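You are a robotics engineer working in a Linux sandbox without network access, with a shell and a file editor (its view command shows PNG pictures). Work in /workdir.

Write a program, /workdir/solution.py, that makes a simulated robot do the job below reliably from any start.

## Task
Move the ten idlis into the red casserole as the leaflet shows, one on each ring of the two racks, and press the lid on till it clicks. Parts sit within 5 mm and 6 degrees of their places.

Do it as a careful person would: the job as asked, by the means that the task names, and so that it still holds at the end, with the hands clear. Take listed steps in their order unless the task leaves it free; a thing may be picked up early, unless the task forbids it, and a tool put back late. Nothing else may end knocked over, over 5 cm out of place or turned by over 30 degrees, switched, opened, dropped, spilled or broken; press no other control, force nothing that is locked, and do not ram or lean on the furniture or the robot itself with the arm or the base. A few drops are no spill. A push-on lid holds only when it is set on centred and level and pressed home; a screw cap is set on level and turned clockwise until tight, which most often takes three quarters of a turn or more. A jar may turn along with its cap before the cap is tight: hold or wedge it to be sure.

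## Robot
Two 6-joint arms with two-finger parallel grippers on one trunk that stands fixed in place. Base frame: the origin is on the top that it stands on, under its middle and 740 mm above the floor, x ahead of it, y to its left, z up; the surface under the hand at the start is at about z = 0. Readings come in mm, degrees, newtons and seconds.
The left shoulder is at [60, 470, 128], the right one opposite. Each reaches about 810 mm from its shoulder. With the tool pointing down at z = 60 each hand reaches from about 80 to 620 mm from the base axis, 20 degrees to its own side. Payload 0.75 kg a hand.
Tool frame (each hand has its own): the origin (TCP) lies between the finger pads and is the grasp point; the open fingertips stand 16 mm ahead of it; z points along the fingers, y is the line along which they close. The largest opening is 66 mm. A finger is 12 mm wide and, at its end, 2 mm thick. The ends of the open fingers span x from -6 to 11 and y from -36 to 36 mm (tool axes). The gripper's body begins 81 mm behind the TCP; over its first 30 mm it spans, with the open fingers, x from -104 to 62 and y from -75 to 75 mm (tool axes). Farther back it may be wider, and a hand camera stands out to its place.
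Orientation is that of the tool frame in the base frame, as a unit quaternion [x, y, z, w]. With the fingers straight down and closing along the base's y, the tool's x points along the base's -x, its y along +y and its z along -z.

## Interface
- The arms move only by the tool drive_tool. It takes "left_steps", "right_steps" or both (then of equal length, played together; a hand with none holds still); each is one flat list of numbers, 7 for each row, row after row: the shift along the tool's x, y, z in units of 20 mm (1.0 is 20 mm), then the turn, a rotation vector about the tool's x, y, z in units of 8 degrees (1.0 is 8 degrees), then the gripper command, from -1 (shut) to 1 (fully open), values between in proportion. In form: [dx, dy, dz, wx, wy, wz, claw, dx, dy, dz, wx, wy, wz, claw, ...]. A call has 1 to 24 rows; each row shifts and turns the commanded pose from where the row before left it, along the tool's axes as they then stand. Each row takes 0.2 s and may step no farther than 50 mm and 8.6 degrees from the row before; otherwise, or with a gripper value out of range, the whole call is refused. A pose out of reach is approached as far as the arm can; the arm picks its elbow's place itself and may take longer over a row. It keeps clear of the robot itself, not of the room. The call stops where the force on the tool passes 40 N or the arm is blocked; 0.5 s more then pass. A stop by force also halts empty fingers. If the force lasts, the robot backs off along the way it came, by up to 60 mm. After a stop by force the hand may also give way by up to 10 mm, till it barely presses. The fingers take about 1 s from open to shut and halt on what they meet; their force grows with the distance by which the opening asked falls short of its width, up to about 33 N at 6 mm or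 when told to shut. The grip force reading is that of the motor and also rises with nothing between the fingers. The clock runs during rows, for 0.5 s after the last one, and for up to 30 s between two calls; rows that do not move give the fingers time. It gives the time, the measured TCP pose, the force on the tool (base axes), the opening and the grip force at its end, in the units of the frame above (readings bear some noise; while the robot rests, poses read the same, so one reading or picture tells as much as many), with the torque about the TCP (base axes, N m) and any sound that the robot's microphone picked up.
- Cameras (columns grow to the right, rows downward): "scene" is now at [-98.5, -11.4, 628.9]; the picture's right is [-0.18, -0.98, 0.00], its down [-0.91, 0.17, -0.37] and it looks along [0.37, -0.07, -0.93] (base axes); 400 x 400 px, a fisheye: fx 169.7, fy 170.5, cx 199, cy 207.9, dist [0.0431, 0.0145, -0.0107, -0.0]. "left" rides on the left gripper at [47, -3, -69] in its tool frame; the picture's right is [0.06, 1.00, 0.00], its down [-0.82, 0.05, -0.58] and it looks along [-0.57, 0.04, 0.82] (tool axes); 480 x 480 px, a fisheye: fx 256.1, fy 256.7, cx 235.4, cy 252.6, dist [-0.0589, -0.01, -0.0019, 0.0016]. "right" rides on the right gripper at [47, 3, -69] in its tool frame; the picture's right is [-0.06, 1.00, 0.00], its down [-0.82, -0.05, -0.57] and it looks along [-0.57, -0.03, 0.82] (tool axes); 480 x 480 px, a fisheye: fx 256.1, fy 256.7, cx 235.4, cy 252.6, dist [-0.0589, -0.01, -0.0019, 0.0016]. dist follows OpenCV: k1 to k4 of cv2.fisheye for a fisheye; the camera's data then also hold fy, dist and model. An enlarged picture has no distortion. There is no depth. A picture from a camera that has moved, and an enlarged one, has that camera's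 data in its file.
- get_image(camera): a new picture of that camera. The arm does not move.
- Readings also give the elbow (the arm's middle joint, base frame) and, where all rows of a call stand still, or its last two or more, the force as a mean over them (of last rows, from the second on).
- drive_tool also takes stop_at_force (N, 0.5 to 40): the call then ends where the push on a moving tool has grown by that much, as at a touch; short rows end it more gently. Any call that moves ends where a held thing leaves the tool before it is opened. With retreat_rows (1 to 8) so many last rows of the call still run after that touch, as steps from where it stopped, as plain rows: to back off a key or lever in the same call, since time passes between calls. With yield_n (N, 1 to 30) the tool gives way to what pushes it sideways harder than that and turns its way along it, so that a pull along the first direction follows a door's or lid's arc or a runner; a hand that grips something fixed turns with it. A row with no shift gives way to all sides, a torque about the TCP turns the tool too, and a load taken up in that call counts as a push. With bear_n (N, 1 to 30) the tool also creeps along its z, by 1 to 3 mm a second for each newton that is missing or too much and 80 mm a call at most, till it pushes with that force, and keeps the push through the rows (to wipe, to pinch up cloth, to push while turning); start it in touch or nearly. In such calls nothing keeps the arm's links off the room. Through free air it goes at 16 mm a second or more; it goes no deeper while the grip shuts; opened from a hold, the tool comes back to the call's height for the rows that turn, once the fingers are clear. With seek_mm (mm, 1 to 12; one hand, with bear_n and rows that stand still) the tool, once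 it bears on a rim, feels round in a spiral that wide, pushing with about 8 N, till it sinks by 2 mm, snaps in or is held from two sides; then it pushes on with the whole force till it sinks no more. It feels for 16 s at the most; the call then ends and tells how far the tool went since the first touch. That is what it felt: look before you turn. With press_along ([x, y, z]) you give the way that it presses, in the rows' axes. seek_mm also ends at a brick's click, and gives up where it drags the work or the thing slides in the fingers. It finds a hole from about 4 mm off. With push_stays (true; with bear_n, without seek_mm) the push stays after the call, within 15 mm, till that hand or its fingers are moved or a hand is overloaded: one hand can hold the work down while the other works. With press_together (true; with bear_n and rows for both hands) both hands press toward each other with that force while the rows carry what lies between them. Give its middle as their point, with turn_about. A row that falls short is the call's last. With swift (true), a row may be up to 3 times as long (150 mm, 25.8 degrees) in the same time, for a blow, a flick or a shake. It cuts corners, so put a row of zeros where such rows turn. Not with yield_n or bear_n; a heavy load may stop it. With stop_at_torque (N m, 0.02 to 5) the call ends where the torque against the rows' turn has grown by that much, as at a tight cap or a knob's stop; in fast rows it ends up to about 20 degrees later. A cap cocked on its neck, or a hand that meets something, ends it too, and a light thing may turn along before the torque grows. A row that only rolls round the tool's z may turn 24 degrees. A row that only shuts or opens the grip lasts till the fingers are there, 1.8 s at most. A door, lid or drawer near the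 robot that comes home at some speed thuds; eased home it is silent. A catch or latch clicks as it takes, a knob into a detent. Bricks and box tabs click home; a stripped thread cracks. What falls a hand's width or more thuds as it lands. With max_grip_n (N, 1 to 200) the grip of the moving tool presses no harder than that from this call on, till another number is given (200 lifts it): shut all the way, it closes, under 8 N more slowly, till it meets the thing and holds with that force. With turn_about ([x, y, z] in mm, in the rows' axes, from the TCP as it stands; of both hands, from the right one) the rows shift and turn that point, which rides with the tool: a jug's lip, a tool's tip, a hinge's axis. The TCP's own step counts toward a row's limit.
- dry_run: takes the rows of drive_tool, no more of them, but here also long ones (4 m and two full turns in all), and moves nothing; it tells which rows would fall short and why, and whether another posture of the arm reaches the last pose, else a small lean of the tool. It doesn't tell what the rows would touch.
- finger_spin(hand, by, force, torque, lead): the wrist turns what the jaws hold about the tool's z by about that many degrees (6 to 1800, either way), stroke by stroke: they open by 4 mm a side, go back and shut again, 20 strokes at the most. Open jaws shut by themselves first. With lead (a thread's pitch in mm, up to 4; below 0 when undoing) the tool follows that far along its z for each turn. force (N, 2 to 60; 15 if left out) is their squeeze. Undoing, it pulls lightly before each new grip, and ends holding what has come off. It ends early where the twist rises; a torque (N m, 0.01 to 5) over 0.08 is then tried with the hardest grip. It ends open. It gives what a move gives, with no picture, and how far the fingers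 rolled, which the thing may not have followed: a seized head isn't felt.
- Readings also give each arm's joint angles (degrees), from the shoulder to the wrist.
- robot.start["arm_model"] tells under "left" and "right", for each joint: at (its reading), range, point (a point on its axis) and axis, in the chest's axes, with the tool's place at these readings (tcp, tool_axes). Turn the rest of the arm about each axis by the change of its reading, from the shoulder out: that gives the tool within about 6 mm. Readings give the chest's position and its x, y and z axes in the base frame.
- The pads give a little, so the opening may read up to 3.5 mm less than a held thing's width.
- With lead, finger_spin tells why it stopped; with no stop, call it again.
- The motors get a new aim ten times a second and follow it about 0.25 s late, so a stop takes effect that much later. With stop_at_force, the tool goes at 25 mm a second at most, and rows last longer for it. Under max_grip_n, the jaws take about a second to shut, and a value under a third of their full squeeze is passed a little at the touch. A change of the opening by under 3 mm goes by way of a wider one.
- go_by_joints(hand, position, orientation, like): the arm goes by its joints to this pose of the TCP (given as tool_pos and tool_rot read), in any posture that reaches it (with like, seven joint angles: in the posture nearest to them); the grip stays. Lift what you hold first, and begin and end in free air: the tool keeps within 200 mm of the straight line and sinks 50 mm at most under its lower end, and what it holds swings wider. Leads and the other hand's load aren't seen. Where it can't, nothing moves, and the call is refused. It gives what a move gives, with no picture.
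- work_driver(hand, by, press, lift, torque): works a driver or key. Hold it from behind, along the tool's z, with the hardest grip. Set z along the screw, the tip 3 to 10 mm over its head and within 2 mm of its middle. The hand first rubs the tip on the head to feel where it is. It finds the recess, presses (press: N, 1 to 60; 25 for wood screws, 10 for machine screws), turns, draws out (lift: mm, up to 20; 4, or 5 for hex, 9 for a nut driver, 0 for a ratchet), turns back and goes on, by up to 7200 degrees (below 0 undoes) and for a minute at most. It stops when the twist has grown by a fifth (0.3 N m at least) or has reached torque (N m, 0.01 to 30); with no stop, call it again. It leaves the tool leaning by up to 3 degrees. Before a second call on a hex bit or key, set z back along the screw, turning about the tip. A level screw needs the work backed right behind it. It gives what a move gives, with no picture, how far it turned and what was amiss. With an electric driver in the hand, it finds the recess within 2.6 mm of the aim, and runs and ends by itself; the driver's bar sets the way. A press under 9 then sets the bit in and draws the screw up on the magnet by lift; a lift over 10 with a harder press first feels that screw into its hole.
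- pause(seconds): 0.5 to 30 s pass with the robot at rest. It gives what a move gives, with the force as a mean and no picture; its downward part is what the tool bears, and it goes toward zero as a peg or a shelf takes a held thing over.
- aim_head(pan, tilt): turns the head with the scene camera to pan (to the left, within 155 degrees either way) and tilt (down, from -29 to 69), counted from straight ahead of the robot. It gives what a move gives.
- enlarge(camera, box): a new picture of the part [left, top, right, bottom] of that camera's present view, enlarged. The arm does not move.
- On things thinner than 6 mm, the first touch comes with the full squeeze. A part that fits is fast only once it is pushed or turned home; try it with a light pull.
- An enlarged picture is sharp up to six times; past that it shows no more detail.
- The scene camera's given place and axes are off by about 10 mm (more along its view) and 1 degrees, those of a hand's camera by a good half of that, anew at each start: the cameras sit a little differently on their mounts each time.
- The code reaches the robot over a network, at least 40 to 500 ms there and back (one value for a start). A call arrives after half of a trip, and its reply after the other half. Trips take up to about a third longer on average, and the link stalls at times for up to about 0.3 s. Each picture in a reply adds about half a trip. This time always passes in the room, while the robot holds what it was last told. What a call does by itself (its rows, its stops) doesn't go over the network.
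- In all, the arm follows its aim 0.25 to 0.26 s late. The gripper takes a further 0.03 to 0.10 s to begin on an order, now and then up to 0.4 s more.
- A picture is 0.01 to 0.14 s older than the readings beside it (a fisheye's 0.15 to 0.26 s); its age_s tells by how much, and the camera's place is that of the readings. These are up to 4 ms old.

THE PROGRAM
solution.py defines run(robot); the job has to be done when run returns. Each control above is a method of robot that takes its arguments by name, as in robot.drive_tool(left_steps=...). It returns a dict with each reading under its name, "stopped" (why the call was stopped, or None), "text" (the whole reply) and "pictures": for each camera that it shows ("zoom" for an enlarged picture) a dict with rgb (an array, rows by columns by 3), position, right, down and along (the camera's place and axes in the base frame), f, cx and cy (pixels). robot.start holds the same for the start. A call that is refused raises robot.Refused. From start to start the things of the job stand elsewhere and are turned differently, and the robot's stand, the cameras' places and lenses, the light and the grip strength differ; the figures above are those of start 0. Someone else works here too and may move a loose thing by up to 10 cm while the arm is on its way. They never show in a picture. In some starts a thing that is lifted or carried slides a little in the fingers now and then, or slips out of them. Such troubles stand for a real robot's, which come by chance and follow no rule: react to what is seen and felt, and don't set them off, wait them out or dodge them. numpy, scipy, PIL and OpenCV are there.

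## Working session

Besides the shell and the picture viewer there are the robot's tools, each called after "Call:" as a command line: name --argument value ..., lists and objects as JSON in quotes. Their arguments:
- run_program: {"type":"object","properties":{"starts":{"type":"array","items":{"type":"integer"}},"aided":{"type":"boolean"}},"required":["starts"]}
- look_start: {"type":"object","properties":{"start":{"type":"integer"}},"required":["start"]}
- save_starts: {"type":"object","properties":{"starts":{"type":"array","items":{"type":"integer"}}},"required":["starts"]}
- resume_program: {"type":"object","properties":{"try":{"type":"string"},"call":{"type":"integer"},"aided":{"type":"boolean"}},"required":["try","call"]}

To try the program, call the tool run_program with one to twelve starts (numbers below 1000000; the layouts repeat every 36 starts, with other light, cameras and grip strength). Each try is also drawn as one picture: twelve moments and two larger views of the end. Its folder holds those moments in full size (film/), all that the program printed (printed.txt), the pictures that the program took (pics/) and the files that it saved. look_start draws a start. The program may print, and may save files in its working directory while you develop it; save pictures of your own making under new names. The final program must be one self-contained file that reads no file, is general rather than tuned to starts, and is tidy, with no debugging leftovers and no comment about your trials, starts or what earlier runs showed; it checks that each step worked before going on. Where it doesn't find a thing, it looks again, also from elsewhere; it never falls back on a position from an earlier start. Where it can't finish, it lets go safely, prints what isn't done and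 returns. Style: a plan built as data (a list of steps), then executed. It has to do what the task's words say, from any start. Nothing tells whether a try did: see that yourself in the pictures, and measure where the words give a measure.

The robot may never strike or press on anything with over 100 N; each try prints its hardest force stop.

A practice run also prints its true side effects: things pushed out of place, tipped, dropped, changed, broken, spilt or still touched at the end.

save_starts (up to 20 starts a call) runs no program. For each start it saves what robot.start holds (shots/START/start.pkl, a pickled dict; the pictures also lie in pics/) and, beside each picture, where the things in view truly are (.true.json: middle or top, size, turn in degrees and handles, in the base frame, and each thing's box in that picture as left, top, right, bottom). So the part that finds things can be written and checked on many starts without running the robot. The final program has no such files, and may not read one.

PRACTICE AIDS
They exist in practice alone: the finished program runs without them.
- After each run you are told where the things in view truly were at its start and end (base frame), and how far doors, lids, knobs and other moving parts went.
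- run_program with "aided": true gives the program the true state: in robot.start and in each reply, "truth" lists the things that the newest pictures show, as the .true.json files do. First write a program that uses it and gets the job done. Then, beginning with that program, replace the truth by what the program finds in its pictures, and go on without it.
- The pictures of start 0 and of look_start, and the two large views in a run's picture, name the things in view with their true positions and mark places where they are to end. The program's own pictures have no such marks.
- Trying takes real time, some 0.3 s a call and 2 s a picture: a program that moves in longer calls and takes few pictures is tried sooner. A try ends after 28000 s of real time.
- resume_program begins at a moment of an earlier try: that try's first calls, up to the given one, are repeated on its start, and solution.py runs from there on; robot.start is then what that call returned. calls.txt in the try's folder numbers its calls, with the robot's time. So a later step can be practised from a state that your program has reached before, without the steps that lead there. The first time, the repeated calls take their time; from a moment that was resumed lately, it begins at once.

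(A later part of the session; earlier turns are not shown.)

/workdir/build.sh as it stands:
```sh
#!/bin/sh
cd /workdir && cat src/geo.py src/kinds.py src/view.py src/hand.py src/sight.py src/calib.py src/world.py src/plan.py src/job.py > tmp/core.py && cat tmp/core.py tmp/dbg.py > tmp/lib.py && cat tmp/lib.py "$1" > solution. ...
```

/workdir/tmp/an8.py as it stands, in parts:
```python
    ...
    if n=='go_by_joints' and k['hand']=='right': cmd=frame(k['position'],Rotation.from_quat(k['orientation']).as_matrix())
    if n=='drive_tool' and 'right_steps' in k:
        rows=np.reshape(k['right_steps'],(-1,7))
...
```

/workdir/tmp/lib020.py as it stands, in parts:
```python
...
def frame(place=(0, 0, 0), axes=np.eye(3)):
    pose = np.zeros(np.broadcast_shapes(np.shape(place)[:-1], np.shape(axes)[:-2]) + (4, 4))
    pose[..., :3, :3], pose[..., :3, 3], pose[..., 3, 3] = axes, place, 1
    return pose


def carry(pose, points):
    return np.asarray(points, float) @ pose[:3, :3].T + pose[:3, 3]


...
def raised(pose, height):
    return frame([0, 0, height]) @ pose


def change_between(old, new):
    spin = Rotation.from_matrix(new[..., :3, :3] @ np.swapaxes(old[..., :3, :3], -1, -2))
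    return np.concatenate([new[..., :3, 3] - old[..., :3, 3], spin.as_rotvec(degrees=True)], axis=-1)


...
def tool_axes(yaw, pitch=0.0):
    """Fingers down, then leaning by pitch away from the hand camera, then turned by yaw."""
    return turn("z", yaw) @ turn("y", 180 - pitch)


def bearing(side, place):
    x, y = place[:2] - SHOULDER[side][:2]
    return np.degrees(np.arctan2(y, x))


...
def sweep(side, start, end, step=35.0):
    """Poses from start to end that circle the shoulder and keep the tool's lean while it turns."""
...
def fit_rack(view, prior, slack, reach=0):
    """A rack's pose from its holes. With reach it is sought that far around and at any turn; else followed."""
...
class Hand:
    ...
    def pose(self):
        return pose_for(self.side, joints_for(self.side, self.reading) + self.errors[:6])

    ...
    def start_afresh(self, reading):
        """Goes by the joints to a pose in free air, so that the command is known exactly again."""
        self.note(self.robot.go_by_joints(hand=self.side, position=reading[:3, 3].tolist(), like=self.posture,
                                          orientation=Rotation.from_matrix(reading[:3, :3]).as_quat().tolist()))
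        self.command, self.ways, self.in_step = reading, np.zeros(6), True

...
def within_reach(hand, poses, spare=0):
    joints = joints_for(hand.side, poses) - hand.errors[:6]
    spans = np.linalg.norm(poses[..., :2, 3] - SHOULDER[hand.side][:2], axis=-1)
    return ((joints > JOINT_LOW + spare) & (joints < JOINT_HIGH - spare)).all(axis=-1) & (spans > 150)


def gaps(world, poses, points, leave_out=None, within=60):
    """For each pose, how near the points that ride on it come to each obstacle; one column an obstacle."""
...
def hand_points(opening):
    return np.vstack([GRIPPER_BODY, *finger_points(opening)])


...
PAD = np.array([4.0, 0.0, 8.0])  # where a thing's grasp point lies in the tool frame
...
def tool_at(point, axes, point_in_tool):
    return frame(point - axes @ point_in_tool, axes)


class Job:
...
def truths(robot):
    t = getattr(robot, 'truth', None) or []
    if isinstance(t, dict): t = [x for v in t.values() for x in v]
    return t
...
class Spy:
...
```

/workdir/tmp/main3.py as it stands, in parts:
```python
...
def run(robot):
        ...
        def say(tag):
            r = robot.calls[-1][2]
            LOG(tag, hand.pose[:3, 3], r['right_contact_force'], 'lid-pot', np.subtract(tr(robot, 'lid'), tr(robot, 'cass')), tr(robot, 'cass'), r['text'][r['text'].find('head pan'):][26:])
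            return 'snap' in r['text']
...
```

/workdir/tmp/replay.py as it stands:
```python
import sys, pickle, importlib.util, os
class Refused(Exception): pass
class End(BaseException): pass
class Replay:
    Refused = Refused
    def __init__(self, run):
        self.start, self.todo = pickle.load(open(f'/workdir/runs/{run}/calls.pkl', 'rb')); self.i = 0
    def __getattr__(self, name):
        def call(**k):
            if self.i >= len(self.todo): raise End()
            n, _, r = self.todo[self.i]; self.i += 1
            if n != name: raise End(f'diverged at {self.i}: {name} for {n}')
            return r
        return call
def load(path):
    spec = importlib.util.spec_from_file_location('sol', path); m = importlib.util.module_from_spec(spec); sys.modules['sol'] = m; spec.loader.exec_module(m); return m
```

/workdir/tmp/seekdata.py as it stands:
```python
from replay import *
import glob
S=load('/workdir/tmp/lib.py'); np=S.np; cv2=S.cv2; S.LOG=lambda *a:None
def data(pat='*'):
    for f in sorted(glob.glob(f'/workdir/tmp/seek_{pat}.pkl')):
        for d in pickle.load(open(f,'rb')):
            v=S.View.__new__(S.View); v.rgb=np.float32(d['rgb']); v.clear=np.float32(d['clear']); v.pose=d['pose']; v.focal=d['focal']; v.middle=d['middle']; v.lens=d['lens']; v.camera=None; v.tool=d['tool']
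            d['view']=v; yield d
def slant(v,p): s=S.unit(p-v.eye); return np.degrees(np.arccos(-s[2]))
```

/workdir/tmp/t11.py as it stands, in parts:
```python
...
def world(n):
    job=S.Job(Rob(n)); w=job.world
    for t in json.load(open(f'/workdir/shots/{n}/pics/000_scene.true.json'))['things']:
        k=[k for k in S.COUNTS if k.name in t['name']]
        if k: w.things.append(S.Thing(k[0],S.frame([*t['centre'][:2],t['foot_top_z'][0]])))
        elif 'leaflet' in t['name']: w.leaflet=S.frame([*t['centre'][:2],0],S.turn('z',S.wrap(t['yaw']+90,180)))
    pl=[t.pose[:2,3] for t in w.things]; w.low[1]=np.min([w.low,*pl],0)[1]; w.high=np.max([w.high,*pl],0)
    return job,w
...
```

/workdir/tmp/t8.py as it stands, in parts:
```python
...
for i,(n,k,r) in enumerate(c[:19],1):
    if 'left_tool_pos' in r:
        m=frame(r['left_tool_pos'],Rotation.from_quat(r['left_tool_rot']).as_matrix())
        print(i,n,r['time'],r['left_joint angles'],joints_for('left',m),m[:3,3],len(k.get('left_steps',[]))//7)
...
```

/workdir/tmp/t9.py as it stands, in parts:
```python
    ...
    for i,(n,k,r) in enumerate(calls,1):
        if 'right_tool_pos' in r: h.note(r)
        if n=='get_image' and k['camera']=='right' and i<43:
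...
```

View /workdir/tmp/a.png

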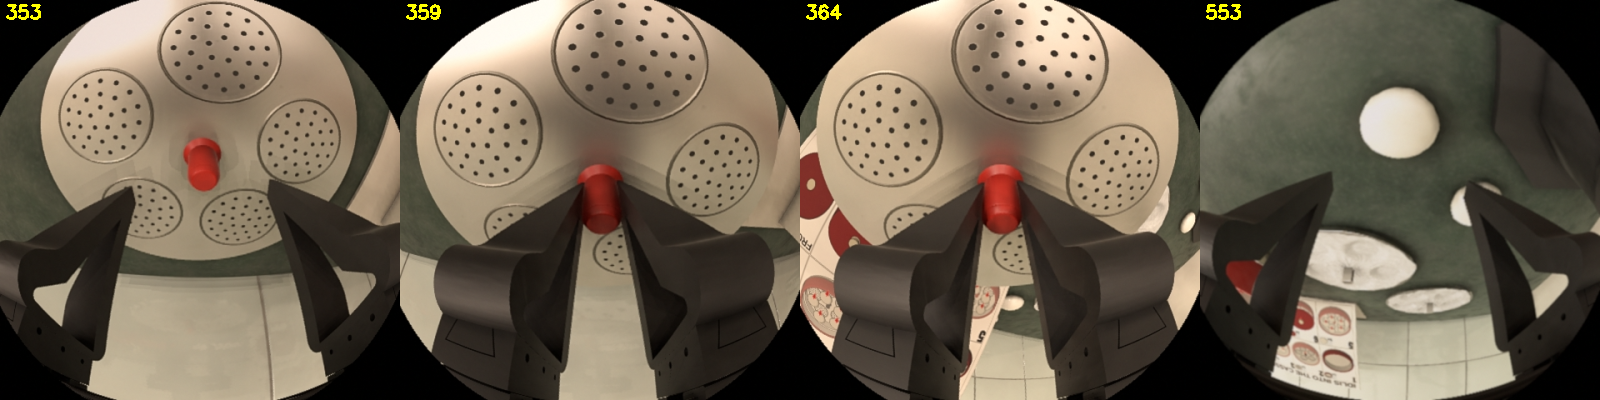

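```bash
cd /workdir/tmp && cat > t26.py <<'EOF'
from replay import *
os.chdir('rp')
S=load('/workdir/tmp/lib020.py'); np=S.np
S.LOG=lambda *a:None
f0=S.follow; OUT=[]
def follow(view,kind,prior,slack):
    if kind in S.RACKS:
        v={k:getattr(view,k) for k in('clear','pose','focal','middle','lens','tool')}; v['rgb']=np.uint8(view.rgb.clip(0,255))
        OUT.append(dict(v,run=run,call=len(spy.calls),prior=prior,slack=slack,idlis=[],true=[t for t in S.truths(spy) if kind.name in t['name']]))
    return f0(view,kind,prior,slack)
S.follow=follow
for run in sys.argv[1:]:
    spy=S.Spy(Replay(run))
    try: S.run(spy)
    except End as e: print('end',e)
pickle.dump(OUT,open(f'/workdir/tmp/seek_rk{sys.argv[1]}.pkl','wb'))
EOF
(python t26.py 020_start49 020_start4 020_start44 > o1.txt 2>&1 & python t26.py 020_start59 020_start67 020_start45 > o2.txt 2>&1; wait); grep -h "Error\|^end" o1.txt o2.txt
cat > t27.py <<'EOF'
from seekdata import *
np.set_printoptions(precision=1)
for d in data('rk*'):
    out=[]
    for dz in (0,-3,3,-6,6):
        f=S.fit_rack(d['view'],S.raised(d['prior'],dz),d['slack']); out.append(f'{f.matched:.2f}')
        if dz==0 or f.matched>best.matched: best=f
    print(d['run'][9:],d['call'],*out,round(best.shown,2),S.change_between(d['prior'],best.pose))
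_,c=pickle.load(open(f'/workdir/runs/020_start49/calls.pkl','rb'))
class W: things=[]; leaflet=None; high=np.array([900,900])
for n in (178,180,182,244,247,252,552,554,559,574,576,635):
    r=c[n-1][2]; pose=S.frame(r['left_tool_pos'],S.Rotation.from_quat(r['left_tool_rot']).as_matrix())
    pts=S.carry(pose,S.hand_points(66)); rad=np.hypot(*(pts[:,:2]-[60,470]).T); 
    i=np.argmin(np.where(pts[:,2]<200,rad,999)); print(n,S.gaps(W,pose[None],S.hand_points(66))[0][3:],'nearest',round(rad[i]),'z',round(pts[i,2]),S.hand_points(66)[i],'any z',round(rad.min()),round(pts[rad.argmin(),2]))
EOF
python t27.py; cd ../runs; n=$(grep -n "TROUBLE" 020_start59/log.txt | head -1 | cut -d: -f1); sed -n "$((n-7)),$((n+9))p" 020_start59/log.txt | cut -c1-250; grep -h "out of reach" 0[12][09]_*/log.txt | sed 's/row [0-9]*//g; s/[0-9.]\+ /N /g' | cut -c1-200 | sort | uniq -c
```

```text
end diverged at 637: drive_tool for pause
49 59 1.00 1.00 1.00 1.00 0.29 0.91 [-0.1  0.  -0.1  0.   0.  -0. ]
49 64 1.00 1.00 1.00 0.36 0.33 0.59 [-0.1  0.  -0.2  0.4 -0.4 -0.2]
49 67 1.00 1.00 1.00 0.24 0.30 0.59 [-0. -0.  0.  0.  0.  0.]
49 353 1.00 1.00 1.00 0.98 0.96 0.91 [-0.4  0.3 -0.2  0.   0.  -0. ]
49 359 0.30 0.22 0.18 0.30 0.23 0.57 [-4.2  2.1  2.6  0.7 -5.4  0.2]
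49 364 0.31 0.30 0.29 0.33 0.26 0.6 [ 4.7  0.6 -5.5 -4.6  2.  -3.8]
49 397 1.00 1.00 1.00 1.00 0.28 0.85 [-0.1  0.1 -0.2  0.  -0.  -0. ]
49 402 1.00 1.00 1.00 0.48 0.21 0.59 [-0.   0.3 -0.1 -0.  -0.4 -0.3]
49 407 1.00 1.00 0.11 0.20 0.35 0.58 [ 0.  -0.  -1.4 -0.1 -0.  -2.5]
4 44 1.00 1.00 1.00 0.98 0.74 0.86 [ 0.  -0.3 -0.   0.  -0.   0. ]
4 49 1.00 1.00 1.00 0.52 0.18 0.57 [ 0.3 -0.7  0.2  0.2 -0.3 -0.2]
4 52 1.00 1.00 1.00 0.38 0.17 0.57 [-0.  -0.   0.  -0.  -0.  -0.1]
4 285 1.00 1.00 1.00 1.00 0.31 0.83 [-0.3  0.4 -0.7  0.   0.   0. ]
4 290 1.00 1.00 1.00 0.39 0.15 0.55 [ 0.6  0.6 -0.   0.  -0.2  0.2]
4 294 0.79 0.45 0.23 0.22 0.44 0.57 [-0.  -0.1 -0.8 -0.  -0.   2.9]
44 44 1.00 1.00 1.00 1.00 1.00 0.84 [ 0.1  0.1  0.2  0.1 -0.   0. ]
44 49 1.00 1.00 1.00 1.00 0.40 0.55 [-0.3  0.3 -0.1  0.3 -0.3 -0.1]
44 52 1.00 1.00 1.00 0.54 0.39 0.55 [-0. -0.  0.  0. -0. -0.]
44 262 1.00 1.00 1.00 1.00 0.18 0.8 [-0.2 -0.3 -0.3  0.   0.  -0. ]
44 267 1.00 1.00 1.00 1.00 0.43 0.51 [-0.1  0.4 -0.3 -0.1 -0.3  0.3]
44 270 1.00 1.00 1.00 0.38 0.43 0.51 [-0.  -0.   0.  -0.   0.   0.1]
59 44 0.07 0.06 0.00 0.06 0.05 0.91 [ 5.5  6.1 -0.5  0.1 -0.3 -0.4]
59 53 1.00 1.00 1.00 1.00 0.25 0.91 [-0.4 -0.2 -0.4 -0.   0.  -0. ]
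59 58 1.00 1.00 1.00 0.13 0.19 0.56 [ 0.4  0.6 -0.   0.2 -0.2  0.1]
59 61 1.00 1.00 1.00 0.31 0.41 0.56 [ 0. -0. -0. -0.  0.  0.]
59 269 1.00 1.00 1.00 1.00 0.28 0.91 [-0.5 -0.  -0.1  0.   0.   0. ]
59 275 1.00 1.00 1.00 0.20 0.14 0.54 [-0.1 -0.1 -0.   0.2 -0.6  0.6]
59 278 1.00 1.00 1.00 0.39 0.44 0.54 [-0.  -0.  -0.  -0.   0.   0.1]
67 61 1.00 1.00 1.00 0.27 0.30 0.83 [ 0.3  0.   0.5  0.  -0.  -0. ]
67 67 1.00 1.00 1.00 0.38 0.24 0.51 [ 0.2  0.1  0.6  0.3 -0.3  0.1]
67 70 1.00 1.00 1.00 0.49 0.20 0.51 [-0.  0. -0. -0.  0.  0.]
67 280 1.00 1.00 1.00 0.39 0.28 0.84 [-0.4 -0.1 -0.3  0.  -0.1  0. ]
67 287 0.99 0.99 0.97 0.40 0.32 0.45 [ 0.3 -1.6  0.1  0.1 -0.   0.1]
67 291 0.99 0.99 0.99 0.39 0.28 0.45 [-0. -0. -0. -0.  0.  0.]
45 44 0.99 0.99 0.99 0.24 0.25 0.87 [-0.2 -0.2  0.1  0.1  0.   0. ]
45 49 0.99 0.99 0.99 0.16 0.15 0.53 [ 0.4 -1.   0.6  0.3 -0.4  0.5]
45 52 0.99 0.99 0.99 0.14 0.42 0.53 [-0.  -0.   0.   0.   0.   0.1]
45 221 0.99 0.99 0.99 0.23 0.18 0.89 [-0.3 -0.1  0.   0.  -0.   0. ]
45 226 1.00 1.00 1.00 0.39 0.25 0.5 [-0.1  0.8  0.4  0.1  0.   0.2]
45 230 1.00 1.00 1.00 0.38 0.18 0.5 [-0.  -0.  -0.   0.   0.   0.1]
178 [56.3 34.4] nearest 89 z 128 [  64.   12. -100.] any z 71 273
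180 [45.  33.1] nearest 88 z 188 [  45.    0. -175.] any z 70 256
182 [43.9 33.1] nearest 88 z 187 [  45.    0. -175.] any z 70 255
244 [41.7 17.9] nearest 73 z 131 [  64.  -12. -100.] any z 59 278
247 [35.2 19.3] nearest 74 z 117 [  64.  -12. -100.] any z 59 265
252 [30.5 19.2] nearest 74 z 110 [  64.  -12. -100.] any z 59 257
552 [50.8 32.4] nearest 87 z 185 [  30.   75. -111.] any z 87 185
554 [31.3 33. ] nearest 88 z 154 [  30.   75. -111.] any z 88 154
559 [30.2 32.1] nearest 87 z 154 [  30.   75. -111.] any z 87 154
574 [32.9 19.4] nearest 74 z 138 [  64.   12. -100.] any z 59 285
576 [32.4 19.1] nearest 74 z 138 [  64.   12. -100.] any z 59 285
635 [47.2 29.8] nearest 85 z 191 [  45.    0. -175.] any z 66 258
520 STEP press the lid till it clicks t=898
522    saw lid 0.68 1.00 [376.8 -34.5  82.8] off [-2.2  4.4 -0.2]
524    settle right 166.21 [ 0.9 -0.   3. ]
525    settle right 166.21 [-0.3 -0.5 -3.3]
526    settle right 166.21 [ 0.5  0.7 -1.2]
527    final right 156.21 [-0.1  1.4  2.7]
528 ODD drive_tool None [('heard', 'snap')]
529 TROUBLE the right arm was held up (it fell short)
      3 N ODD drive_tool None [('left hand out of reach, approached as far as the arm can', " (: the arm would meet the robot's body; short by N mm and N degrees)"), ('stops so far', '1, the hardest at N N')]
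```

```bash
cd /workdir/tmp && cat > t27.py <<'EOF'
from seekdata import *
np.set_printoptions(precision=1)
for d in data('rk*'):
    f=S.fit_rack(d['view'],d['prior'],d['slack']); g=S.fit_rack(d['view'],d['prior'],d['slack'],10)
    if f.matched<0.9 or g.matched<0.9: print(d['run'][9:],d['call'],round(f.matched,2),round(g.matched,2),S.change_between(d['prior'],g.pose),d['true'][0]['yaw'])
for run,ns in(('020_start59',range(526,534)),):
    _,c=pickle.load(open(f'/workdir/runs/{run}/calls.pkl','rb'))
    for n in ns: name,k,r=c[n-1]; print(n,name,r.get('right_tool_pos'),r.get('right_contact_force'),np.array(k.get('right_steps',[0]*7)).reshape(-1,7)[:,:3].sum(0)*20,[(x,r[x]) for x in r if 'bear' in x or 'crept' in x])
import glob
for f in sorted(glob.glob('/workdir/runs/020*/calls.pkl'))[:8]:
    _,c=pickle.load(open(f,'rb')); i=[i for i,x in enumerate(c) if 'bear_n' in x[1]]
    if i: print(f[18:26],[(c[j][2]['right_tool_pos'][2],c[j][2]['right_contact_force'][2]) for j in range(i[0]-1,i[-1]+3)])
print(c[i[0]][2]['text'][-700:])
EOF
python t27.py
cat > m5.py <<'EOF'

def run(robot):
    job = Job(robot); out = []
    for hand in job.world.hands: hand.start_afresh(hand.rest)
    def probe(hand, x, y, yaw, pitch):
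        low = tool_at(np.array([x, y, 12.0]), tool_axes(bearing(hand.side, np.array([x, y])) + yaw, pitch), PAD)
        high = raised(low, 140)
        if not within_reach(hand, np.array([low, high])).all(): return
        chunk = np.array([*sweep(hand.side, hand.command, high, 400)[::3], high, *[raised(low, h) for h in (100, 60, 30, 0)]])
        before = np.concatenate([[hand.command], chunk[:-1]])
        steps = change_between(before, chunk).reshape(-1, 2, 3) @ before[:, :3, :3] / [[20], [8]]
        rows = np.c_[steps.reshape(-1, 6), np.ones(len(chunk))]
        try: r = robot.dry_run(**{hand.side + "_steps": rows.ravel().tolist()})["text"]
        except robot.Refused as e: r = "REFUSED " + str(e)
        out.append((hand.side, x, y, yaw, pitch, low, len(chunk), r))
    k = int(abs(robot.start["left_tool_pos"][0]) * 10) % 2
    for yaw in (0, 50, -50, 90, -90, 130, -130, 165):
        for pitch in (0, 15, 32):
            for r in (152, 175, 200, 230):
                for b in (-70, -25):
                    probe(job.left, 60 + r * np.cos(np.radians(b)), 470 + r * np.sin(np.radians(b)), yaw, pitch)
            for x, y in ((70, 90), (100, 20), (75, -90), (130, -30), (70, 150)):
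                for hand in job.world.hands: probe(hand, x, y, yaw, pitch)
    pickle.dump(out, open("probe.pkl", "wb")); print(len(out))
EOF
cd .. && ./build.sh tmp/m5.py
```

```text
49 359 0.3 1.0 [-0.   0.2 -0.4  0.  -0.3 -3.6] 81.0
49 364 0.31 1.0 [ 4.2  1.  -3.4 -3.9  3.4 -4. ] 121.0
4 294 0.79 1.0 [-0.  -0.1 -0.8 -0.  -0.   2.9] -15.0
59 44 0.07 0.0 [0. 0. 0. 0. 0. 0.] -89.0
526 drive_tool [381.6, -40.5, 165.1] [-5.9, -6.5, -2.9] [-3.1  0.1 -5.4] []
527 drive_tool [381.0, -39.8, 158.9] [7.1, 8.8, 1.5] [ 2.2 -0.1 -6. ] []
528 drive_tool [380.4, -40.2, 153.2] [-5.3, -5.9, 29.0] [0. 0. 0.] []
529 drive_tool [380.3, -40.6, 161.8] [-4.5, -5.2, -2.9] [ -9.    0.9 -39.6] []
530 pause [380.4, -40.3, 163.3] [-4.8, -7.1, -1.8] [0 0 0] []
531 drive_tool [296.0, -472.8, 243.5] [4.3, 0.4, 2.7] [ 290.2 -365.3 -115.5] []
532 go_by_joints [298.7, -470.7, 239.4] [0.5, -0.4, 2.3] [0 0 0] []
533 drive_tool [299.2, -470.4, 238.2] [-0.7, 0.5, 0.7] [0. 0. 0.] []
start37/ [(155.6, -0.6), (153.7, 28.5), (185.6, -3.5), (183.0, 2.0)]
start39/ [(154.1, 2.1), (150.2, 27.5), (192.5, -3.8), (190.7, 1.7)]
start4/c [(160.4, 1.6), (153.3, 28.6), (176.3, -2.4), (173.7, 2.5)]
start41/ [(155.4, 1.0), (152.9, 28.8), (191.6, -2.5), (189.5, 1.4)]
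start43/ [(157.1, 2.3), (152.4, 27.6), (186.7, -2.7), (184.0, 1.6)]
start44/ [(154.6, 2.9), (152.3, 28.0), (187.0, -2.8), (184.7, 1.8)]
start45/ [(156.7, 2.5), (153.4, 28.1), (193.5, -3.0), (192.2, 2.4)]
start46/ [(154.5, 2.6), (150.5, 27.1), (179.2, -2.3), (176.7, 1.3)]
_grip_width: 65.7
left_gripper_force: 0.1
left_joint angles: [-1.6, -23.8, 0.0, 110.8, 4.2, 93.8, -1.6]
left_elbow: [-7.0, 469.3, 427.8]
right_tool_pos: [347.4, -112.0, 150.5]
right_tool_rot: [-0.437, 0.899, -0.028, 0.009]
right_contact_force: [-4.9, -6.0, 27.1]
right_mean force: [-3.58, -4.61, 23.77]
right_torque: [-0.31, 0.37, -0.03]
right_grip_width: 0.0
right_gripper_force: 24.3
right_joint angles: [52.7, 21.0, 0.0, 76.0, -3.3, 83.5, 1.2]
right_elbow: [159.3, -340.4, 386.6]
right joints allow a turn about the tool's z of: [170.0, -170.0]
chest position: [0.1, -0.1, 128.1]
chest axes: [[1.0, 0.0, 0.0003], [0.0, 1.0, -0.0001], [-0.0003, 0.0001, 1.0]]
head pan, tilt: [0.0, 55.1]
heard: snap
```

Call:
run_program --starts '[13]' --aided true

```text
start 13: the program ran to its end; ended at 30 s after 349 calls; force stops 0; side effects: none; picture: runs/021_start13/film.png
truly, at the start (base frame, mm): red casserole middle [350.0, -50.0, 45.0], turned -90.0 degrees; small rack middle [172.0, -291.0, 16.0], turned 2.0 degrees; small idli middle [375.0, 205.0, 17.0], turned -90.0 degrees; small idli middle [454.0, 166.0, 12.0], turned -103.0 degrees; small idli middle [182.0, 367.0, 12.0], turned 163.0 degrees; small idli middle [97.0, 298.0, 12.0], turned 17.0 degrees; small idli middle [135.0, 61.0, 12.0], turned -99.0 degrees; large rack middle [634.0, -413.0, 16.0], turned 84.0 degrees; small idli middle [492.0, 526.0, 12.0], turned -11.0 degrees; small idli middle [607.0, 223.0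, 12.0], turned -3.0 degrees; small idli middle [456.0, 371.0, 17.0], turned 19.0 degrees; small idli middle [456.0, 299.0, 17.0], turned 86.0 degrees; small idli middle [712.0, 244.0, 12.0], turned -10.0 degrees; red lid middle [323.0, -578.0, 27.0], turned -89.0 degrees; muslin-lined steamer plate middle [315.0, 205.0, 17.0], turned -90.0 degrees; leaflet middle [616.0, -61.0, 133.0], turned -94.0 degrees
truly, at the end (base frame, mm): red casserole middle [350.0, -50.0, 45.0], turned -90.0 degrees; small rack middle [172.0, -291.0, 16.0], turned 2.0 degrees; small idli middle [375.0, 205.0, 17.0], turned -90.0 degrees; small idli middle [454.0, 166.0, 12.0], turned -103.0 degrees; small idli middle [182.0, 367.0, 12.0], turned 163.0 degrees; small idli middle [97.0, 298.0, 12.0], turned 17.0 degrees; small idli middle [135.0, 61.0, 12.0], turned -99.0 degrees; large rack middle [634.0, -413.0, 16.0], turned 84.0 degrees; small idli middle [492.0, 526.0, 12.0], turned -11.0 degrees; small idli middle [607.0, 223.0, 12.0], turned -3.0 degrees; small idli middle [456.0, 371.0, 17.0], turned 19.0 degrees; small idli middle [456.0, 299.0, 17.0], turned 86.0 degrees; small idli middle [712.0, 244.0, 12.0], turned -10.0 degrees; red lid middle [323.0, -578.0, 27.0], turned -89.0 degrees; muslin-lined steamer plate middle [505.0, 335.0, 17.0], turned -90.0 degrees; muslin-lined steamer plate middle [315.0, 205.0, 17.0], turned -90.0 degrees
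347
```

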